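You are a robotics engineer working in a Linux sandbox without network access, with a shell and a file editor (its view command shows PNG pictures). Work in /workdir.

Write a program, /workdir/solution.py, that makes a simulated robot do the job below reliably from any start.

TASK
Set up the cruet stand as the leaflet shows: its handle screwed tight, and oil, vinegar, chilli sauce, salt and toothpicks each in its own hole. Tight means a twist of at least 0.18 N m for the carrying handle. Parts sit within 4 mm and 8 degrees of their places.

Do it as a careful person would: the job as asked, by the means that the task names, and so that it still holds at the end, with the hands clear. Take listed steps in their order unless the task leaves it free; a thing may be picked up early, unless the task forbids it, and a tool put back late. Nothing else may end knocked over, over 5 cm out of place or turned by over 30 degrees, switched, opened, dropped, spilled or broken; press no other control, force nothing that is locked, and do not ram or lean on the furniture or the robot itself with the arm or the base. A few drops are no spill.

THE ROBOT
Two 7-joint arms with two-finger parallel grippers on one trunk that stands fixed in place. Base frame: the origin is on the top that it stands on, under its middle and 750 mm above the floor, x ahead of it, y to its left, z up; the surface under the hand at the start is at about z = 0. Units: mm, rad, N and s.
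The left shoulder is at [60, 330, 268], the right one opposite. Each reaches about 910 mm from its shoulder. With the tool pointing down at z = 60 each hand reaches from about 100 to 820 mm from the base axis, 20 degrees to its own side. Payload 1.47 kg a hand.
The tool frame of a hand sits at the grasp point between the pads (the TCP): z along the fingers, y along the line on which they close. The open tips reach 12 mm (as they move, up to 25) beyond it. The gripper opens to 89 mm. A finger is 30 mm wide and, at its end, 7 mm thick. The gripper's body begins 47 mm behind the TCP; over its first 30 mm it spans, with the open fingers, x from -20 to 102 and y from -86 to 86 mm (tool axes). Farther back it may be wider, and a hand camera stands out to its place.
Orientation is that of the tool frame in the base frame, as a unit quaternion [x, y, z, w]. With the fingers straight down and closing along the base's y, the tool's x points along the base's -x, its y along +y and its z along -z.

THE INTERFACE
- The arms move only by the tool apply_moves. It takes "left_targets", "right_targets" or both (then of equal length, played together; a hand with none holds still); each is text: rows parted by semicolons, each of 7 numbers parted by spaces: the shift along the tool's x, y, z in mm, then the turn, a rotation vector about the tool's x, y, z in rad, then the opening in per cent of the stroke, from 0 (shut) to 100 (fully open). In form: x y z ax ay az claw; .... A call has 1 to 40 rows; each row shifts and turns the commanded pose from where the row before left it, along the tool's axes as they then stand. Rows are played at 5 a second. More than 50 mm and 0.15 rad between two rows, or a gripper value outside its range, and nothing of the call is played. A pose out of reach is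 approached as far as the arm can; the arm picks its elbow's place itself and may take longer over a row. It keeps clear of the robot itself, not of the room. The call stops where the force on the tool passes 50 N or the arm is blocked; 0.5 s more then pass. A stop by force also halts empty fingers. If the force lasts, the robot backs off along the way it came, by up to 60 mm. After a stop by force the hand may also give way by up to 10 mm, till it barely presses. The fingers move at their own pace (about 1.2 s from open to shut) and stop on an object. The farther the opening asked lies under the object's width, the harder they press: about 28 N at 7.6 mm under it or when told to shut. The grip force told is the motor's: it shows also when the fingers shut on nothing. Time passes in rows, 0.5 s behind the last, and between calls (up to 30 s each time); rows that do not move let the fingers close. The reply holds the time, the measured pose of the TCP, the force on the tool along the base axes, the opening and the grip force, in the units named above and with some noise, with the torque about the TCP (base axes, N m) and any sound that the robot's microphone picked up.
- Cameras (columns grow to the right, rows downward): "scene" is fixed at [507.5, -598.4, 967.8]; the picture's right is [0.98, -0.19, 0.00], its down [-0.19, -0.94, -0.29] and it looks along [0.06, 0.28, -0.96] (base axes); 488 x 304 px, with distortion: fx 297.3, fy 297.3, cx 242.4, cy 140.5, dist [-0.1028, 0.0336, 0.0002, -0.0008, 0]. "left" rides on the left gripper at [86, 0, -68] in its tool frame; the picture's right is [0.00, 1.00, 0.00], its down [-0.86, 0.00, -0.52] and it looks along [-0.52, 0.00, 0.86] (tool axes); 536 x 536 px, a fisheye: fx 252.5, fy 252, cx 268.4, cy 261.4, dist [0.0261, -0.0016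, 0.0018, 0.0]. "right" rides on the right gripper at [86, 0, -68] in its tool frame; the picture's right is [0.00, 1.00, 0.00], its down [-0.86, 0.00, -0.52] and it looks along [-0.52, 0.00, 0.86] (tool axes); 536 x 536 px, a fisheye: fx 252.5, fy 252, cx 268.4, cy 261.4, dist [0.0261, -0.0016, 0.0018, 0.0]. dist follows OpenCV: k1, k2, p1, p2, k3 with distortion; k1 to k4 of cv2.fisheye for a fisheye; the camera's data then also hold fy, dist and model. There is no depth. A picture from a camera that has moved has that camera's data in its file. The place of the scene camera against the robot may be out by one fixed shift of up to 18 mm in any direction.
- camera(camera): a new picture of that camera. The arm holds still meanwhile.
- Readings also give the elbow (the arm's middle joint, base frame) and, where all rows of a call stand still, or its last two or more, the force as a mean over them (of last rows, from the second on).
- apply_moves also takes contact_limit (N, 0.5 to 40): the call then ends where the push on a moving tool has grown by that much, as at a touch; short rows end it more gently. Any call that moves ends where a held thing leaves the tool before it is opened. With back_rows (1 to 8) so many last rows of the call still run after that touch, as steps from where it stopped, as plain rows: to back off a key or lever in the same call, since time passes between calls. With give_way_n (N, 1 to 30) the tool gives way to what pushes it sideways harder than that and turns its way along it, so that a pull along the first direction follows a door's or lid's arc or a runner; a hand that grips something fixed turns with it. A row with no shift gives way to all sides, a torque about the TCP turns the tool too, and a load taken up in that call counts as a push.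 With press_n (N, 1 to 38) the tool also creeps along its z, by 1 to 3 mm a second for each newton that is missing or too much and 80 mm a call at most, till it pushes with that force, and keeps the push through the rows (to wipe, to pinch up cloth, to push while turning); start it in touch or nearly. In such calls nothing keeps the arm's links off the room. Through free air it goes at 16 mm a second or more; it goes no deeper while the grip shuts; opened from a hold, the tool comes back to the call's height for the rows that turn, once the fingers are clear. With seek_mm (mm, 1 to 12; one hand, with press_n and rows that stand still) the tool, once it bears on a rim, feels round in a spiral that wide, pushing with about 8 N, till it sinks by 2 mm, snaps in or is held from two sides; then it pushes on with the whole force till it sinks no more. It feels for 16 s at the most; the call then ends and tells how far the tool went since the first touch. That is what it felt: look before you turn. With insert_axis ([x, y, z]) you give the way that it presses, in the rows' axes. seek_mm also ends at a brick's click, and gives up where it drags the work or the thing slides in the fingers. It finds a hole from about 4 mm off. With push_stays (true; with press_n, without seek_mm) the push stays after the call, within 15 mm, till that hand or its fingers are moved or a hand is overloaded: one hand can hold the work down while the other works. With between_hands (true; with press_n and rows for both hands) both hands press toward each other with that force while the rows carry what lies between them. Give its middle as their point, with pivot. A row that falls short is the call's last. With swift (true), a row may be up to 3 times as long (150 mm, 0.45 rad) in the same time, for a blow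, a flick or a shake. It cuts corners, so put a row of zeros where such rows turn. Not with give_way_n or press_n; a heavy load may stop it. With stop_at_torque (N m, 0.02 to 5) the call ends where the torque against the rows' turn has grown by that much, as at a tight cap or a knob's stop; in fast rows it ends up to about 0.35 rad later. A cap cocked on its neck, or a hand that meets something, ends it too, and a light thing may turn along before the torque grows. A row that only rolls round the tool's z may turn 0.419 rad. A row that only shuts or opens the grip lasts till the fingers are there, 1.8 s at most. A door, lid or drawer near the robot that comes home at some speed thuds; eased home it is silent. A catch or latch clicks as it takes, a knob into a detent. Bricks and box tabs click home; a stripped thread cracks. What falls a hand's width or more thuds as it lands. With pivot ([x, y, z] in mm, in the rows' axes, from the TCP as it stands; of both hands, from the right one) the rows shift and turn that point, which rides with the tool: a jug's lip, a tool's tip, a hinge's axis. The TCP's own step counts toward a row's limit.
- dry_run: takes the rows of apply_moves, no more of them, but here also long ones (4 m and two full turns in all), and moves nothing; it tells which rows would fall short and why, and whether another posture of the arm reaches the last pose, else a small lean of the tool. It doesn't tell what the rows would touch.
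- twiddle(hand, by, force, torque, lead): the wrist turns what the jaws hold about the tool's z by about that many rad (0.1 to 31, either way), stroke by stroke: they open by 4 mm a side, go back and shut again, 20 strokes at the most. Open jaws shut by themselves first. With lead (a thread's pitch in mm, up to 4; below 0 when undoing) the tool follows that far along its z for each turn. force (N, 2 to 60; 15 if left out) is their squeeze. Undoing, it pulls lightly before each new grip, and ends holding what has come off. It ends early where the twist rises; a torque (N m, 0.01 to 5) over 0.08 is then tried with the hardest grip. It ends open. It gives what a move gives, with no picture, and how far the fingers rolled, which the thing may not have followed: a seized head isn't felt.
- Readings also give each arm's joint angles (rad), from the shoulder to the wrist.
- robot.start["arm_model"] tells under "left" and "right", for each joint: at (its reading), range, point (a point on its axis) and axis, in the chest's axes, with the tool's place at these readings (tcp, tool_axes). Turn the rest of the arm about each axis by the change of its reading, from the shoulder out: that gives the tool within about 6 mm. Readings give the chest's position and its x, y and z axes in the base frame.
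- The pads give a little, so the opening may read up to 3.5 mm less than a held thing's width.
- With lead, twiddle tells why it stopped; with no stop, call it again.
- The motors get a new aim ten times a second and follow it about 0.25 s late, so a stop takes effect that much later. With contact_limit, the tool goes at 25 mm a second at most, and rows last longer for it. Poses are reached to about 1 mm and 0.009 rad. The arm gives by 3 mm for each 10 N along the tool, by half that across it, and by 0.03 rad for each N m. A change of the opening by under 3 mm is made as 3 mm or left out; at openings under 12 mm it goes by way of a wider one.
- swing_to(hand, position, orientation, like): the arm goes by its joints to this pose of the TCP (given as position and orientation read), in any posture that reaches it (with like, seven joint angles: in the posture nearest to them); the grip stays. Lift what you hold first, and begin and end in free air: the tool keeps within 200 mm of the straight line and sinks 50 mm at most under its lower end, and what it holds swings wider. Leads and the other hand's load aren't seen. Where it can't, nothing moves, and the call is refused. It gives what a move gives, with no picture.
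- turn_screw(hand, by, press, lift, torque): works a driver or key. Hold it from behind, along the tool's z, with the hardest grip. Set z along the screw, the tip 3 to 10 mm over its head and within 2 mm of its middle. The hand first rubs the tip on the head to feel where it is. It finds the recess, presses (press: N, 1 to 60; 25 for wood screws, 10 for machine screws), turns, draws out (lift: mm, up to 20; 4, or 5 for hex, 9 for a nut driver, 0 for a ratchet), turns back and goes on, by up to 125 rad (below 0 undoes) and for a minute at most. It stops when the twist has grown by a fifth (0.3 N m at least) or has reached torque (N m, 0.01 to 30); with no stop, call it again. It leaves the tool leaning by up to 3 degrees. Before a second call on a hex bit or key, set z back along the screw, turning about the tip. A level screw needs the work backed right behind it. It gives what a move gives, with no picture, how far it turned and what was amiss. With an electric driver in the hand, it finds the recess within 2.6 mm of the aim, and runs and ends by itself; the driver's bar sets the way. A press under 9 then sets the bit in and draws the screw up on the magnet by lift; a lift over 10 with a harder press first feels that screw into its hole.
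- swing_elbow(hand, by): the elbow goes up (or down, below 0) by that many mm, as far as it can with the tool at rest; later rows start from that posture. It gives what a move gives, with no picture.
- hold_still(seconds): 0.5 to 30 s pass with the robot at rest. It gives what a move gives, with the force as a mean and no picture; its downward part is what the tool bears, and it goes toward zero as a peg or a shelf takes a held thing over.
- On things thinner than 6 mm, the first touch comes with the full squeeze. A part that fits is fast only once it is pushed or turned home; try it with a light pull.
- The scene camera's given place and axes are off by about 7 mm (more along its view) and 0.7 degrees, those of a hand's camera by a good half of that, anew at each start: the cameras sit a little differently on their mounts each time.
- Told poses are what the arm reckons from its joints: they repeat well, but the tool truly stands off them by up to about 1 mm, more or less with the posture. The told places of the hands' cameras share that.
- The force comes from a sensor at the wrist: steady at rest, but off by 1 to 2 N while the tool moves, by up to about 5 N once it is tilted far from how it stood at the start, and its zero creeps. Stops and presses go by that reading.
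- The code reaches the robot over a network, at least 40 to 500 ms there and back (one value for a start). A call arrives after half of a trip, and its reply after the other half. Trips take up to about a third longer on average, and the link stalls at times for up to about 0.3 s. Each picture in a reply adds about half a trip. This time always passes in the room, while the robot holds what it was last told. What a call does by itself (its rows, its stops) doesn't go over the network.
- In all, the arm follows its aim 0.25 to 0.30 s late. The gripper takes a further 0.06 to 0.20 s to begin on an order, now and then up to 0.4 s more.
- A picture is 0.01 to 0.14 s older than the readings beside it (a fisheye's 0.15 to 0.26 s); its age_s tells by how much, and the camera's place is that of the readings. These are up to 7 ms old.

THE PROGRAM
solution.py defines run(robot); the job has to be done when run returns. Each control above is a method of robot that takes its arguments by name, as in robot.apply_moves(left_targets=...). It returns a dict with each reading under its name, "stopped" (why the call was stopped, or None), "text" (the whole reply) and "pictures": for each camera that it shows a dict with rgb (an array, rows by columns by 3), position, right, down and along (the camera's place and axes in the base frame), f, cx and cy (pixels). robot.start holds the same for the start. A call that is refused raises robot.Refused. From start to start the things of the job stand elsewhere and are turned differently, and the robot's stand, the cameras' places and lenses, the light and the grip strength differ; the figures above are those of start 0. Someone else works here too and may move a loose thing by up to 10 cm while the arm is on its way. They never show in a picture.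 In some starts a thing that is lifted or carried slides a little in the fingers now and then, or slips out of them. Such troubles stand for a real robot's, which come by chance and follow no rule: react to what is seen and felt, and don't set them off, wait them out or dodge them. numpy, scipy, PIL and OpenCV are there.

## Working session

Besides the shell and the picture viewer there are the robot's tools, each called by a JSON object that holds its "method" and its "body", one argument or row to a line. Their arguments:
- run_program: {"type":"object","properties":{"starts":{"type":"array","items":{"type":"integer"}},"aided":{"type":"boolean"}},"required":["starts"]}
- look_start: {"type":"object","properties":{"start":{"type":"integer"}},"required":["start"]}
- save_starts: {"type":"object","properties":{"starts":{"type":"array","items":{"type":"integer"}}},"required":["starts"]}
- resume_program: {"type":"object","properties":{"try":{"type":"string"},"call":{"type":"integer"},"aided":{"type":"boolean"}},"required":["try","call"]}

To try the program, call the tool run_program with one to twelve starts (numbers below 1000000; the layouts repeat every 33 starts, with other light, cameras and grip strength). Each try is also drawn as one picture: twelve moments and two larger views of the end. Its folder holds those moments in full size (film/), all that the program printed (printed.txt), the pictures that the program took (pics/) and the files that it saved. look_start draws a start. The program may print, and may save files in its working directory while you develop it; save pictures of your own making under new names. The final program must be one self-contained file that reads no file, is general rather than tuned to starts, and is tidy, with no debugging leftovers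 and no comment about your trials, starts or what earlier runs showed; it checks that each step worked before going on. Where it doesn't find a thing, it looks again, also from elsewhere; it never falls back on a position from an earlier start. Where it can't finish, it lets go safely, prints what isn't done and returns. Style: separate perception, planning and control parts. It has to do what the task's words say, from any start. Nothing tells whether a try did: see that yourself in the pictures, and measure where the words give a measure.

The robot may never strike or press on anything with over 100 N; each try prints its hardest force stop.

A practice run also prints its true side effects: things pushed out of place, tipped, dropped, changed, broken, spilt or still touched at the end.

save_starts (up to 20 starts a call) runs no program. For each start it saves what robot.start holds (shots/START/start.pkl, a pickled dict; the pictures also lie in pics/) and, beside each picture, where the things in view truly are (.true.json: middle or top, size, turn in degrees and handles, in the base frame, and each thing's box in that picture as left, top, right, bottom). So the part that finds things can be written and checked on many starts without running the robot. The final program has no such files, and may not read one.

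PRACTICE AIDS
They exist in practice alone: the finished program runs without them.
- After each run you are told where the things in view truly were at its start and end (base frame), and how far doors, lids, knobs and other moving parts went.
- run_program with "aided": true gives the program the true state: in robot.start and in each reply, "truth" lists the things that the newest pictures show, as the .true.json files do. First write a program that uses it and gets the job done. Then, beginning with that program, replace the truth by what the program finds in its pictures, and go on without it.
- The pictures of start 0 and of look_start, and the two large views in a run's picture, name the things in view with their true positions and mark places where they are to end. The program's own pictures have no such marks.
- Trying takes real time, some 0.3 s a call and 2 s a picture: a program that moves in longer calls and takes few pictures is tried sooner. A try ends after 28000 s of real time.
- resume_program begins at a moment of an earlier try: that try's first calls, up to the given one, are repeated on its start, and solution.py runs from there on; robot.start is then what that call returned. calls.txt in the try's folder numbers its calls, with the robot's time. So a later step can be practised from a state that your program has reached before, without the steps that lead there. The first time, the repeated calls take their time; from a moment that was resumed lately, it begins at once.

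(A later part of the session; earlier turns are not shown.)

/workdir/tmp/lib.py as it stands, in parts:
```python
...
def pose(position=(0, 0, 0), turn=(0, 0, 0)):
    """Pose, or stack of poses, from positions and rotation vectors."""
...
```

{"method": "run_program", "body": {
  "starts": [66,74,86,87,91,95,77,69],
  "aided": true
}}

```text
start 66: the program ran to its end; ended at 741 s after 396 calls; force stops 0; side effects: none; picture: runs/020_start66/film.png
truly, at the start (base frame, mm): cruet base middle [477.0, -362.0, 37.0], turned -75.0 degrees; cruet plate middle [287.0, -526.0, 10.0], turned 126.0 degrees; olive oil cruet middle [625.0, -260.0, 63.0], turned 10.0 degrees; vinegar cruet middle [657.0, -158.0, 63.0], turned 146.0 degrees; chilli sauce cruet middle [552.0, -91.0, 48.0], turned -88.0 degrees; salt shaker middle [507.0, -183.0, 35.0], turned 156.0 degrees; toothpick holder middle [347.0, -218.0, 38.0], turned 51.0 degrees; carrying handle middle [589.0, -478.0, 14.0], turned -160.0 degrees; leaflet middle [261.0, -74.0, 133.0], turned 56.0 degrees
truly, at the end (base frame, mm): cruet base middle [478.0, -363.0, 37.0], turned -73.0 degrees; cruet plate middle [478.0, -364.0, 52.0], turned -73.0 degrees; olive oil cruet middle [486.0, -307.0, 77.0], turned -63.0 degrees; vinegar cruet middle [516.0, -407.0, 77.0], turned 130.0 degrees; chilli sauce cruet middle [443.0, -374.0, 62.0], turned 64.0 degrees; salt shaker middle [431.0, -320.0, 49.0], turned -157.0 degrees; toothpick holder middle [462.0, -428.0, 52.0], turned -92.0 degrees; carrying handle middle [478.0, -363.0, 117.0], turned 12.0 degrees; leaflet middle [261.0, -74.0, 133.0], turned 56.0 degrees
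Trying again: the hand was stopped on its way.
Trying again: the handle is no longer where it was.
Trying again: the handle had to be laid in the open first.

start 74: the program ran to its end; ended at 578 s after 324 calls; force stops 0; side effects: none; picture: runs/020_start74/film.png
truly, at the start (base frame, mm): cruet base middle [434.0, -268.0, 37.0], turned 68.0 degrees; cruet plate middle [271.0, -498.0, 10.0], turned 138.0 degrees; olive oil cruet middle [721.0, -332.0, 63.0], turned -158.0 degrees; vinegar cruet middle [575.0, -442.0, 63.0], turned 109.0 degrees; chilli sauce cruet middle [613.0, -66.0, 48.0], turned 42.0 degrees; salt shaker middle [664.0, -168.0, 35.0], turned -150.0 degrees; toothpick holder middle [353.0, -412.0, 38.0], turned -115.0 degrees; carrying handle middle [669.0, -309.0, 14.0], turned 21.0 degrees; leaflet middle [253.0, -71.0, 133.0], turned 51.0 degrees
truly, at the end (base frame, mm): cruet base middle [437.0, -266.0, 37.0], turned 65.0 degrees; cruet plate middle [437.0, -266.0, 52.0], turned 65.0 degrees; olive oil cruet middle [392.0, -304.0, 77.0], turned -167.0 degrees; vinegar cruet middle [438.0, -211.0, 77.0], turned -144.0 degrees; chilli sauce cruet middle [470.0, -282.0, 62.0], turned 137.0 degrees; salt shaker middle [443.0, -330.0, 49.0], turned -83.0 degrees; toothpick holder middle [491.0, -229.0, 52.0], turned -158.0 degrees; carrying handle middle [437.0, -266.0, 117.0], turned -65.0 degrees; leaflet middle [253.0, -71.0, 133.0], turned 51.0 degrees
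Trying again: the handle had to be laid in the open first.

start 86: the program ran to its end; ended at 606 s after 324 calls; force stops 0; side effects: none; picture: runs/020_start86/film.png
truly, at the start (base frame, mm): cruet base middle [374.0, 342.0, 37.0], turned 141.0 degrees; cruet plate middle [657.0, 264.0, 10.0], turned -8.0 degrees; olive oil cruet middle [226.0, 435.0, 63.0], turned -172.0 degrees; vinegar cruet middle [332.0, 538.0, 63.0], turned 154.0 degrees; chilli sauce cruet middle [346.0, 625.0, 48.0], turned -95.0 degrees; salt shaker middle [499.0, 470.0, 35.0], turned 38.0 degrees; toothpick holder middle [432.0, 502.0, 38.0], turned -115.0 degrees; carrying handle middle [426.0, 595.0, 14.0], turned -169.0 degrees; leaflet middle [298.0, 54.0, 133.0], turned 124.0 degrees
truly, at the end (base frame, mm): cruet base middle [374.0, 342.0, 37.0], turned 144.0 degrees; cruet plate middle [375.0, 341.0, 52.0], turned -37.0 degrees; olive oil cruet middle [348.0, 391.0, 77.0], turned -75.0 degrees; vinegar cruet middle [430.0, 329.0, 77.0], turned 28.0 degrees; chilli sauce cruet middle [353.0, 313.0, 62.0], turned 105.0 degrees; salt shaker middle [311.0, 348.0, 49.0], turned -30.0 degrees; toothpick holder middle [401.0, 282.0, 52.0], turned 163.0 degrees; carrying handle middle [374.0, 342.0, 117.0], turned -86.0 degrees; leaflet middle [298.0, 54.0, 133.0], turned 124.0 degrees
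Trying again: the handle has slid in the fingers.
Trying again: the handle had to be laid in the open first.

start 87: the program ran to its end; ended at 346 s after 170 calls; force stops 0; side effects: cr handle is still touched; picture: runs/020_start87/film.png
truly, at the start (base frame, mm): cruet base middle [397.0, -396.0, 37.0], turned 152.0 degrees; cruet plate middle [205.0, -517.0, 10.0], turned 79.0 degrees; olive oil cruet middle [597.0, -374.0, 63.0], turned 4.0 degrees; vinegar cruet middle [666.0, -296.0, 63.0], turned -56.0 degrees; chilli sauce cruet middle [481.0, -279.0, 48.0], turned -29.0 degrees; salt shaker middle [501.0, -163.0, 35.0], turned -86.0 degrees; toothpick holder middle [474.0, -546.0, 38.0], turned -115.0 degrees; carrying handle middle [578.0, -505.0, 14.0], turned 23.0 degrees; leaflet middle [276.0, -101.0, 133.0], turned 43.0 degrees
truly, at the end (base frame, mm): cruet base middle [397.0, -396.0, 37.0], turned 152.0 degrees; cruet plate middle [398.0, -396.0, 52.0], turned 152.0 degrees; olive oil cruet middle [597.0, -374.0, 63.0], turned 4.0 degrees; vinegar cruet middle [666.0, -296.0, 63.0], turned -56.0 degrees; chilli sauce cruet middle [481.0, -279.0, 48.0], turned -29.0 degrees; salt shaker middle [501.0, -163.0, 35.0], turned -86.0 degrees; toothpick holder middle [474.0, -546.0, 38.0], turned -115.0 degrees; carrying handle middle [224.0, -401.0, 163.0], turned -133.0 degrees; leaflet middle [276.0, -101.0, 133.0], turned 43.0 degrees
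the handle can't be put down as it is held.
Trying again: the handle can't be put down as it is held.
Trying again: the handle can't be put down as it is held.
Trying again: the handle can't be put down as it is held.
Trying again: the handle can't be put down as it is held.
Trying again: the handle can't be put down as it is held.
Trying again: the handle can't be put down as it is held.
gave up

start 91: the program ran to its end; ended at 645 s after 382 calls; force stops 0; side effects: none; picture: runs/020_start91/film.png
truly, at the start (base frame, mm): cruet base middle [492.0, -318.0, 37.0], turned 67.0 degrees; cruet plate middle [242.0, -419.0, 10.0], turned 49.0 degrees; olive oil cruet middle [627.0, -117.0, 63.0], turned 121.0 degrees; vinegar cruet middle [444.0, -86.0, 63.0], turned 91.0 degrees; chilli sauce cruet middle [576.0, -51.0, 48.0], turned -59.0 degrees; salt shaker middle [518.0, -22.0, 35.0], turned 137.0 degrees; toothpick holder middle [500.0, 67.0, 38.0], turned -9.0 degrees; carrying handle middle [332.0, -200.0, 14.0], turned 92.0 degrees; leaflet middle [202.0, -69.0, 133.0], turned 39.0 degrees
truly, at the end (base frame, mm): cruet base middle [492.0, -318.0, 37.0], turned 68.0 degrees; cruet plate middle [491.0, -318.0, 52.0], turned 68.0 degrees; olive oil cruet middle [449.0, -358.0, 77.0], turned 50.0 degrees; vinegar cruet middle [488.0, -261.0, 77.0], turned 143.0 degrees; chilli sauce cruet middle [525.0, -331.0, 62.0], turned -8.0 degrees; salt shaker middle [500.0, -382.0, 49.0], turned 130.0 degrees; toothpick holder middle [543.0, -278.0, 52.0], turned 9.0 degrees; carrying handle middle [492.0, -318.0, 117.0], turned 167.0 degrees; leaflet middle [202.0, -69.0, 133.0], turned 39.0 degrees
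Trying again: the handle is not in the fingers.
Trying again: the handle had to be laid in the open first.

start 95: the program ran to its end; ended at 565 s after 289 calls; force stops 0; side effects: none; picture: runs/020_start95/film.png
truly, at the start (base frame, mm): cruet base middle [431.0, 332.0, 37.0], turned -56.0 degrees; cruet plate middle [686.0, 299.0, 10.0], turned 44.0 degrees; olive oil cruet middle [451.0, 515.0, 63.0], turned 76.0 degrees; vinegar cruet middle [383.0, 672.0, 63.0], turned -2.0 degrees; chilli sauce cruet middle [274.0, 513.0, 48.0], turned -85.0 degrees; salt shaker middle [128.0, 440.0, 35.0], turned -66.0 degrees; toothpick holder middle [357.0, 518.0, 38.0], turned -58.0 degrees; carrying handle middle [587.0, 445.0, 14.0], turned 60.0 degrees; leaflet middle [333.0, 146.0, 133.0], turned 135.0 degrees
truly, at the end (base frame, mm): cruet base middle [433.0, 333.0, 37.0], turned -58.0 degrees; cruet plate middle [434.0, 332.0, 52.0], turned -58.0 degrees; olive oil cruet middle [427.0, 389.0, 77.0], turned -30.0 degrees; vinegar cruet middle [482.0, 302.0, 77.0], turned 39.0 degrees; chilli sauce cruet middle [404.0, 313.0, 62.0], turned 80.0 degrees; salt shaker middle [377.0, 363.0, 49.0], turned 66.0 degrees; toothpick holder middle [438.0, 269.0, 52.0], turned 5.0 degrees; carrying handle middle [433.0, 333.0, 117.0], turned -89.0 degrees; leaflet middle [333.0, 146.0, 133.0], turned 135.0 degrees

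start 77: the program ran to its end; ended at 1310 s after 691 calls; force stops 0; side effects: cr chilli is still touched; picture: runs/020_start77/film.png
truly, at the start (base frame, mm): cruet base middle [300.0, 460.0, 37.0], turned 180.0 degrees; cruet plate middle [537.0, 472.0, 10.0], turned 12.0 degrees; olive oil cruet middle [179.0, 571.0, 63.0], turned -61.0 degrees; vinegar cruet middle [65.0, 501.0, 63.0], turned -177.0 degrees; chilli sauce cruet middle [219.0, 334.0, 48.0], turned 147.0 degrees; salt shaker middle [390.0, 345.0, 35.0], turned 1.0 degrees; toothpick holder middle [103.0, 584.0, 38.0], turned 58.0 degrees; carrying handle middle [309.0, 615.0, 14.0], turned 88.0 degrees; leaflet middle [293.0, 145.0, 133.0], turned -177.0 degrees
truly, at the end (base frame, mm): cruet base middle [300.0, 461.0, 37.0], turned 178.0 degrees; cruet plate middle [300.0, 461.0, 52.0], turned -1.0 degrees; olive oil cruet middle [249.0, 486.0, 77.0], turned 62.0 degrees; vinegar cruet middle [354.0, 485.0, 77.0], turned 124.0 degrees; chilli sauce cruet middle [118.0, 451.0, 130.0], turned -79.0 degrees; salt shaker middle [243.0, 430.0, 49.0], turned -15.0 degrees; toothpick holder middle [355.0, 428.0, 52.0], turned -92.0 degrees; carrying handle middle [300.0, 461.0, 117.0], turned 11.0 degrees; leaflet middle [293.0, 145.0, 133.0], turned -177.0 degrees
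 plate is nowhere to be seen.
Trying again: the chilli sauce has shifted too far in the fingers.
Trying again: the chilli sauce has shifted too far in the fingers.
Trying again: the plate is nowhere to be seen.
Trying again: the plate is nowhere to be seen.
Trying again: the chilli sauce has shifted too far in the fingers.
Trying again: the chilli sauce has shifted too far in the fingers.
gave up

start 69: the program ran to its end; ended at 562 s after 309 calls; force stops 0; side effects: none; picture: runs/020_start69/film.png
truly, at the start (base frame, mm): cruet base middle [295.0, -285.0, 37.0], turned 63.0 degrees; cruet plate middle [216.0, -543.0, 10.0], turned 153.0 degrees; olive oil cruet middle [485.0, -439.0, 63.0], turned 51.0 degrees; vinegar cruet middle [510.0, -249.0, 63.0], turned -95.0 degrees; chilli sauce cruet middle [469.0, -166.0, 48.0], turned 140.0 degrees; salt shaker middle [584.0, -321.0, 35.0], turned 142.0 degrees; toothpick holder middle [334.0, -458.0, 38.0], turned -120.0 degrees; carrying handle middle [425.0, -472.0, 14.0], turned -46.0 degrees; leaflet middle [201.0, -44.0, 133.0], turned 44.0 degrees
truly, at the end (base frame, mm): cruet base middle [296.0, -283.0, 37.0], turned 61.0 degrees; cruet plate middle [297.0, -282.0, 52.0], turned 61.0 degrees; olive oil cruet middle [251.0, -317.0, 77.0], turned 24.0 degrees; vinegar cruet middle [301.0, -227.0, 77.0], turned -153.0 degrees; chilli sauce cruet middle [328.0, -299.0, 62.0], turned 167.0 degrees; salt shaker middle [298.0, -346.0, 49.0], turned -173.0 degrees; toothpick holder middle [353.0, -248.0, 52.0], turned -102.0 degrees; carrying handle middle [296.0, -283.0, 117.0], turned -103.0 degrees; leaflet middle [201.0, -44.0, 133.0], turned 44.0 degrees
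Trying again: the oil didn't go down to its place.
```

```bash
cd /workdir; cat > dev/ctx.sh <<'EOF'
#!/bin/bash
# ctx.sh rundir [lines before] [max events]
grep -m ${3:-3} -B${2:-8} -E "^[A-Z]" runs/$1/log.txt | cut -c1-200 | sed -e 's/the commanded pose.*//' -e "s/{'contact_limit': \([0-9]*\)}/cl\1/"
EOF
chmod +x dev/ctx.sh; grep -h -E "JUMP" runs/020*/log.txt | head -20; grep -h twists runs/020*/log.txt | sed 's/np.float64//g' | tr '\n' ' '; echo; dev/ctx.sh 020_start66 10 2; echo ------; dev/ctx.sh 020_start86 8 1; echo -----; dev/ctx.sh 020_start91 10 1;  echo -----; dev/ctx.sh 020_start69 10 1
```

```text
 twists [(0.22), (0.26)]  twists [(0.33), (0.33)]  twists [(0.19), (0.19)]  twists [(0.26), (0.22)]  twists [(0.29000000000000004), (0.28)]  twists [(0.22), (0.21)]  twists [(0.33), (0.25)]  twists [(0.33), (0.33)] 
 transfers 12.6s [(14.6, 17, 39), (14.9, 17, 27)]
 route 0.0s 1
  #56 136s swing  p [536.8, -390.1, 269.8] w 33.5/0 F [-0.4, -0.1, 0.2] Tz 0.01 dq 0.12 q [ 1.8  0.1 -2.1  2.   0.3  1.1  1.4]  
  #57 138s swing  p [586.2, -484.5, 180.2] w 33.5/0 F [-0.3, -0.2, 0.2] Tz 0.0 dq 0.06 q [ 2.1 -0.5 -2.3  1.7 -0.1  1.1  2.5]  
  #59 140s apply  p [586.2, -484.7, 180.1] w 38.7/0 F [-0.5, -0.3, 0.2] Tz -0.01  
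 fit42 handle: [ 642.1 -459.6   14.2] yaw -159.7 lean 90.0 moved [ 0.6 -0.4  0.2] sup 0.63/132 err [ 1.5 -0.7  0.2] truetilt 90
 fit43 handle: [ 642.2 -459.7   14.1] yaw -159.8 lean 90.3 moved [0.5 0.1 0.2] sup 0.64/132 err [ 1.6 -0.7 -0.2] truetilt 90
  #62 146s apply cl6 p [586.1, -485.4, 76.2] w 38.7/0 F [-0.6, -0.3, 0.2] Tz -0.01  
 fit47 handle: [ 641.9 -459.7   14.7] yaw -159.8 lean 90.0 moved [-0.2 -0.1  0.5] sup 0.72/135 err [ 1.3 -0.7  0.7] truetilt 90
  #65 151s apply cl4 p [586.5, -485.0, 32.8] w 38.7/0 F [-0.5, -0.3, 0.9] Tz 0.0 STOP stopped in row 3 (right hand): touch; 
Trying again: the hand was stopped on its way.
--
  #110 245s apply  p [302.9, -437.7, 50.7] w 22.1/0 F [-0.5, -0.2, -0.4] Tz -0.05  
  #111 251s apply cl8 p [303.5, -438.1, 180.2] w 22.1/1 F [-0.5, -0.2, -1.1] Tz -0.07  
 == take_hold handle
 transfers 0.2s [(4.7, 0, 57), (4.7, 0, 57)]
 route 0.0s 1
  #112 253s swing  p [254.6, -377.3, 161.8] w 22.1/0 F [-0.4, -0.4, -0.3] Tz -0.05 dq 0.02 q [ 0.9 -1.1 -1.4  2.5 -0.4  1.6 -2.1]  
  #113 254s swing  p [303.0, -419.6, 180.0] w 22.1/0 F [-0.4, -0.1, -0.2] Tz 0.01 dq 0.05 q [ 1.  -1.5 -1.   2.7 -1.   1.8 -2. ]  
  #115 256s apply  p [303.1, -419.5, 179.9] w 56.7/0 F [-0.4, -0.2, -0.1] Tz 0.01  
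 fit78 handle: [ 302.9 -419.5   -0. ] yaw 105.0 lean 0.0 moved [ 0.1  0.  -0. ] sup 0.15/105 err [132.9 -95.5  41. ] truetilt 90
 fit79 handle: [ 315.  -407.3    1.6] yaw 113.9 lean 0.8 moved [ 0.4  0.4 -0. ] sup 0.23/105 err [145.6 -83.7  42.5] truetilt 90
Trying again: the handle is no longer where it was.
------
 fit44 handle: [481.  605.7 163.4] yaw -169.0 lean 91.7 moved [ 0.2 -0.  -0.3] sup 0.77/43 err [ 1.1 -0.9  0.7] truetilt 92
 == set_down
 == carry
 route 0.0s 1
  #75 181s swing  p [458.3, 597.3, 264.9] w 9.9/28 F [-0.3, -0.2, -0.8] Tz -0.02 dq 0.02 q [-2.3  0.5  2.   2.2 -0.8  1.1  0.6]  
  #76 183s swing  p [530.6, 497.3, 285.0] w 9.9/28 F [-0.1, 0.5, -0.3] Tz -0.01 dq 0.15 q [-2.4  0.   2.2  1.9 -0.4  1.2  0.9]  
  #77 185s swing  p [583.4, 350.5, 180.1] w 9.9/28 F [0.4, 0.5, -0.2] Tz 0.03 dq 0.12 q [-2.4 -0.5  2.3  1.7 -0.   1.2  1.3]  
 fit50 handle: [594.2 399.9 164.1] yaw -106.9 lean 91.0 moved [ 0.1 -0.1  0.7] sup 0.84/43 err [0.2 0.2 0.2] truetilt 90
Trying again: the handle has slid in the fingers.
-----
 route 0.0s 1
  #86 167s swing  p [223.2, -278.7, 169.0] w 39.1/0 F [0.5, 3.1, 0.7] Tz 0.37 dq 0.03 q [ 1.2 -1.3 -1.4  2.6 -0.4  1.7 -1.7]  
  #87 168s swing  p [287.2, -308.3, 180.3] w 39.1/0 F [0.0, 0.0, 0.3] Tz 0.01 dq 0.06 q [ 1.3 -1.6 -0.9  2.8 -0.9  1.8 -1.3]  
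  #89 170s apply  p [287.1, -308.3, 180.2] w 57.4/0 F [-0.1, 0.0, 0.3] Tz 0.01  
 fit60 handle: [ 285.5 -308.9    0.1] yaw 90.0 lean 0.0 moved [-1.4 -0.3  0.1] sup 0.75/106 err [-0.5  1.1  0.1] truetilt 0
  #92 173s apply cl6 p [285.2, -308.8, 151.9] w 57.4/0 F [-0.3, -0.1, 0.1] Tz 0.01  
 fit62 handle: [ 285.6 -308.9    0.2] yaw 90.0 lean 0.0 moved [0.1 0.  0.2] sup 0.72/116 err [-0.4  1.1  0.2] truetilt 0
  #95 176s apply cl4 p [285.2, -309.4, 106.2] w 57.4/0 F [-0.4, 0.1, 0.0] Tz 0.01  
  #96 178s apply  p [285.2, -309.4, 106.2] w 27.6/28 F [-0.3, 0.2, 0.3] Tz 0.01  
  #97 180s apply  p [285.5, -309.4, 167.1] w 0.0/15 F [-0.4, 0.3, 0.2] Tz 0.01 STOP stopped in row 6 (right hand): the held thing left the tool; the comma 
Trying again: the handle is not in the fingers.
-----
 fit107 plate: [ 296.4 -280.7   41.2] yaw 61.3 lean 0.2 moved [ 0.6  0.1 -0. ] sup 0.98/170 err [ 0.4  1.2 -0.8] truetilt 0
  #174 355s apply cl6 p [253.9, -312.7, 177.8] w 21.6/28 F [0.9, 0.1, -1.2] Tz -0.01  
 fit109 oil: [ 250.  -314.6   56.5] yaw -28.9 lean 0.3 moved [-0.3  0.2  0.1] sup 0.59/80 err [-1.3  0.1  1.2] truetilt 1
 fit110 oil: [ 247.6 -315.4   53.1] yaw -27.0 lean 2.0 moved [-0.8 -0.3  1.9] sup 0.71/84 err [-1.7  0.8 -2.2] truetilt 1
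 fit111 plate: [ 296.  -280.5   41.3] yaw 61.3 lean 0.2 moved [-0.4  0.3  0.2] sup 0.99/171 err [-0.   1.5 -0.7] truetilt 0
  #177 358s apply cl6 p [252.1, -314.8, 181.6] w 21.6/28 F [0.7, 0.2, -1.1] Tz 0.0  
 == lower
  #178 360s apply cl4 p [252.2, -314.6, 171.8] w 21.6/28 F [0.8, -0.2, -1.2] Tz 0.0 STOP stopped in row 6 (right hand): touch; 
  #179 361s apply cl4 p [252.6, -314.6, 171.0] w 21.6/28 F [-0.1, 0.5, -0.8] Tz 0.02 STOP stopped in row 2 (right hand): touch; 
 oil 32.909456426820356
Trying again: the oil didn't go down to its place.
```

```bash
cd /workdir && dev/ctx.sh 020_start87 22 2; echo -----; dev/ctx.sh 020_start77 12 3
```

```text
 == set_down
 == carry
 route 0.0s 1
  #71 145s swing  p [445.0, -553.5, 160.3] w 9.9/21 F [-0.3, 0.5, -0.1] Tz 0.03 dq 0.03 q [ 1.9 -0.9 -2.1  1.4 -0.5  1.9 -1.3]  
  #72 147s swing  p [344.7, -548.4, 179.6] w 9.9/21 F [-0.8, 0.9, -0.4] Tz -0.05 dq 0.07 q [ 1.4 -0.8 -2.   1.8 -0.   1.8 -2.4]  
 fit51 handle: [ 340.  -531.9  126.7] yaw 104.4 lean 0.9 moved [ 0.2  0.1 -0.5] sup 0.85/40 err [ 0.7 -0.4 -0.3] truetilt 0
  #76 154s apply cl6 p [344.6, -547.8, 68.3] w 9.9/21 F [-0.7, 1.0, -0.2] Tz -0.03  
 fit55 handle: [ 340.  -530.9   15.7] yaw 105.3 lean 0.1 moved [ 0.1 -0.  -0.1] sup 0.82/39 err [ 0.   0.2 -0.3] truetilt 1
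  #79 157s apply cl6 p [344.6, -548.7, 67.4] w 9.9/21 F [-0.4, 1.0, -0.3] Tz 0.01  
 == lower
  #80 159s apply cl4 p [344.1, -548.5, 52.9] w 9.9/21 F [-0.7, 0.9, 1.0] Tz -0.03 STOP stopped in row 8 (right hand): touch; 
 == let_go
  #81 160s apply  p [344.1, -548.5, 52.9] w 22.1/0 F [-0.7, 0.9, 0.8] Tz -0.04  
  #82 166s apply cl8 p [343.4, -549.5, 180.1] w 22.1/0 F [-0.4, 0.8, -0.2] Tz 0.0  
 == take_hold handle
 transfers 0.4s [(3.8, 0, 57), (3.8, 0, 57)]
 route 0.1s 2
  #83 168s swing  p [314.4, -519.7, 198.3] w 22.1/0 F [-0.6, 0.8, 0.2] Tz 0.02 dq 0.01 q [ 1.1 -1.  -1.5  2.  -0.4  1.9 -2.3]  
  #84 170s swing  p [339.8, -532.0, 180.3] w 22.1/0 F [0.2, 0.2, -0.1] Tz 0.0 dq 0.05 q [ 0.9 -1.4 -1.1  2.4 -1.1  1.7 -2.3]  
  #86 172s apply  p [339.8, -531.9, 180.2] w 56.8/0 F [0.3, 0.2, 0.1] Tz 0.01  
 fit59 handle: [ 341.4 -532.5    0. ] yaw 105.0 lean 0.0 moved [ 1.3 -1.   0. ] sup 0.09/106 err [ 91.4 -91.5  41. ] truetilt 90
 fit60 handle: [ 329.6 -533.    -1.9] yaw 122.6 lean 0.5 moved [0.9 0.3 0. ] sup 0.12/99 err [ 79.2 -91.7  39.1] truetilt 90
Trying again: the handle is no longer where it was.
--
 fit81 handle: [ 269.8 -492.5  163.2] yaw 108.4 lean 89.9 moved [-0.5  1.6  1.3] sup 0.74/57 err [0.4 0.7 1.3] truetilt 90
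 == set_down
 == carry
 route 0.0s 1
  #122 244s swing  p [242.9, -418.6, 182.9] w 9.9/21 F [-0.6, 0.8, -0.5] Tz 0.01 dq 0.03 q [ 0.8 -1.3 -1.3  2.4 -0.5  1.8 -1.8]  
  #123 245s swing  p [279.4, -532.4, 179.9] w 9.9/21 F [-0.9, 1.2, -0.7] Tz -0.1 dq 0.04 q [ 1.  -1.1 -1.9  2.   0.   1.8 -2.1]  
 fit85 handle: [ 280.7 -514.8  119.5] yaw 90.0 lean 0.3 moved [0.  0.1 0.3] sup 0.82/57 err [ 0.4 -0.7  0.5] truetilt 0
  #127 252s apply cl6 p [279.0, -531.5, 75.3] w 9.9/21 F [-0.8, 1.3, -0.4] Tz -0.09  
 fit87 handle: [ 280.1 -514.1   15.1] yaw 90.0 lean 0.1 moved [ 0.   0.4 -0.2] sup 0.82/56 err [ 1.  -0.1  0.1] truetilt 0
  #130 254s apply cl6 p [278.9, -531.6, 75.6] w 9.9/21 F [-0.9, 1.3, -0.3] Tz -0.1  
 == lower
  #131 257s apply cl4 p [280.0, -532.5, 61.0] w 9.9/21 F [-1.0, 1.3, 1.0] Tz -0.09 STOP stopped in row 8 (right hand): touch; 
 == let_go
  #132 258s apply  p [280.0, -532.5, 61.0] w 21.6/0 F [-0.9, 1.3, 0.2] Tz -0.1  
  #133 264s apply cl8 p [279.7, -532.8, 179.3] w 22.1/0 F [-0.8, 1.2, -0.6] Tz -0.1  
 == take_hold handle
 transfers 0.3s [(4.5, 0, 57), (4.5, 0, 57)]
 route 0.0s 1
  #134 266s swing  p [280.4, -515.0, 180.4] w 21.6/0 F [0.1, 0.2, -0.2] Tz 0.03 dq 0.05 q [ 0.7 -1.4 -1.   2.6 -1.   1.7 -1.9]  
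  #136 268s apply  p [280.2, -514.8, 180.6] w 57.6/0 F [0.0, 0.4, 0.0] Tz 0.02  
 fit91 handle: [ 279.5 -514.    -0. ] yaw 90.0 lean 0.0 moved [-0.9  0.6 -0. ] sup 0.09/105 err [  54.5 -114.    41. ] truetilt 90
 fit92 handle: [ 297.1 -521.7    0.8] yaw 108.9 lean 0.3 moved [0.1 0.2 0. ] sup 0.09/120 err [  72.3 -121.7   41.8] truetilt 90
Trying again: the handle is no longer where it was.
-----
 == carry
 route 0.0s 1
  #44 98s swing  p [412.8, 460.2, 172.4] w 23.2/28 F [0.2, 0.1, -1.3] Tz 0.01 dq 0.04 q [ 1.2 -1.2 -1.3  2.3 -1.   1.6 -2.4]  
  #45 100s swing  p [299.7, 459.8, 179.9] w 23.2/28 F [0.0, 0.1, -1.3] Tz 0.0 dq 0.05 q [ 0.9 -1.5 -1.   2.6 -1.   1.7 -2.4]  
 fit26 plate: [299.9 459.7 144.9] yaw 0.1 lean 0.3 moved [ 0.3 -0.2  0. ] sup 0.82/222 err [-0.1 -0.3 -0.1] truetilt 0
  #49 106s apply cl6 p [299.8, 459.0, 116.5] w 23.2/28 F [0.1, 0.0, -1.1] Tz 0.0  
 fit33 plate: [299.9 459.   81.7] yaw 0.0 lean 0.3 moved [-0.1  0.2  0.3] sup 0.86/221 err [-0.1  0.  -0.3] truetilt 0
  #52 108s apply cl6 p [299.8, 458.9, 116.5] w 23.2/27 F [0.3, 0.1, -0.8] Tz 0.0  
 == lower
  #53 112s apply cl4 p [299.5, 459.8, 81.0] w 23.2/28 F [0.0, 0.4, 0.0] Tz 0.06 STOP stopped in row 17 (left hand): touch; 
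  #54 113s apply cl4 p [299.5, 459.9, 81.1] w 23.2/28 F [0.5, 0.3, 0.3] Tz 0.12 STOP stopped in row 3 (left hand): touch; 
 plate 4.602798644519986
Trying again: the plate didn't go down to its place.
--
  #169 310s apply  p [178.9, 570.6, 124.5] w 21.6/28 F [-0.1, 0.2, 0.5] Tz 0.0  
  #170 312s apply  p [178.8, 570.4, 195.4] w 21.6/28 F [0.1, 0.1, -1.2] Tz -0.01  
 fit123 oil: [178.6 570.2  72.3] yaw -3.5 lean 0.8 moved [0.9 0.1 1.8] sup 0.69/111 err [ 0.4 -0.5  1. ] truetilt 0
 == insert
 == carry
 route 0.1s 2
  #173 316s swing  p [263.5, 576.3, 277.9] w 21.6/28 F [-0.3, 0.4, -0.7] Tz -0.01 dq 0.01 q [ 0.2 -0.8 -0.8  2.4 -0.6  1.5  0.9]  
  #174 318s swing  p [253.9, 523.1, 259.0] w 21.6/28 F [-0.1, 0.4, -0.9] Tz -0.01 dq 0.07 q [ 0.4 -1.2 -0.8  2.5 -0.7  1.7  1.8]  
  #175 320s swing  p [249.5, 484.2, 230.6] w 21.6/28 F [-0.4, 0.0, -0.8] Tz -0.01 dq 0.09 q [ 0.7 -1.5 -0.8  2.6 -0.8  1.9  2.6]  
 fit128 oil: [247.5 484.6 107.9] yaw 103.7 lean 0.6 moved [-0.4 -0.2 -0.6] sup 0.72/108 err [-0.2  0.2  0.6] truetilt 1
 fit129 plate: [300.2 460.5  41. ] yaw -1.1 lean 0.2 moved [ 0.3  0.3 -0.1] sup 0.94/217 err [ 0.2 -0.5 -1. ] truetilt 0
 fit133 salt: [389.6 344.6   0.2] yaw 0.2 lean 0.0 moved [0.2 0.1 0. ] sup 0.16/111 err [-0.4 -0.4  0.2] truetilt 0
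Trying again: the salt is no longer where it was.
--
 == take_hold chilli sauce
 transfers 3.2s [(11.8, 24, 52), (11.8, 24, 52)]
 route 0.0s 1
  #301 544s swing  p [223.9, 333.3, 179.6] w 45.9/0 F [0.0, 0.0, 0.3] Tz -0.01 dq 0.09 q [ 1.3 -1.5 -1.   2.7 -0.7  2.   1. ]  
  #303 545s apply  p [224.4, 333.1, 179.5] w 52.1/0 F [0.2, 0.0, 0.4] Tz -0.01  
 fit209 chilli sauce: [219.2 333.5   0.1] yaw 0.4 lean 0.1 moved [ 0.3  0.4 -0. ] sup 0.75/131 err [ 0.2 -0.4 -1.1] truetilt 0
  #306 548s apply cl6 p [224.1, 333.4, 145.3] w 51.5/0 F [0.2, 0.0, 0.4] Tz -0.01  
 fit210 chilli sauce: [219.1 333.4   0.1] yaw 0.4 lean 0.1 moved [-0.  -0.2  0. ] sup 0.80/106 err [ 0.2 -0.6 -1.1] truetilt 0
  #309 552s apply cl4 p [224.1, 333.8, 99.5] w 51.5/0 F [0.0, -0.2, 0.5] Tz -0.02  
  #310 554s apply  p [224.1, 333.7, 99.6] w 21.6/28 F [-0.1, 0.1, 0.5] Tz 0.0  
  #311 556s apply  p [223.7, 333.8, 180.0] w 21.6/28 F [0.1, -0.1, -0.5] Tz -0.02  
 fit211 chilli sauce: [218.3 333.4  81.8] yaw 0.3 lean 0.3 moved [-0.2 -0.   1.5] sup 0.96/24 err [-0.4 -0.5  0.6] truetilt 0
Trying again: the chilli sauce has shifted too far in the fingers.
```

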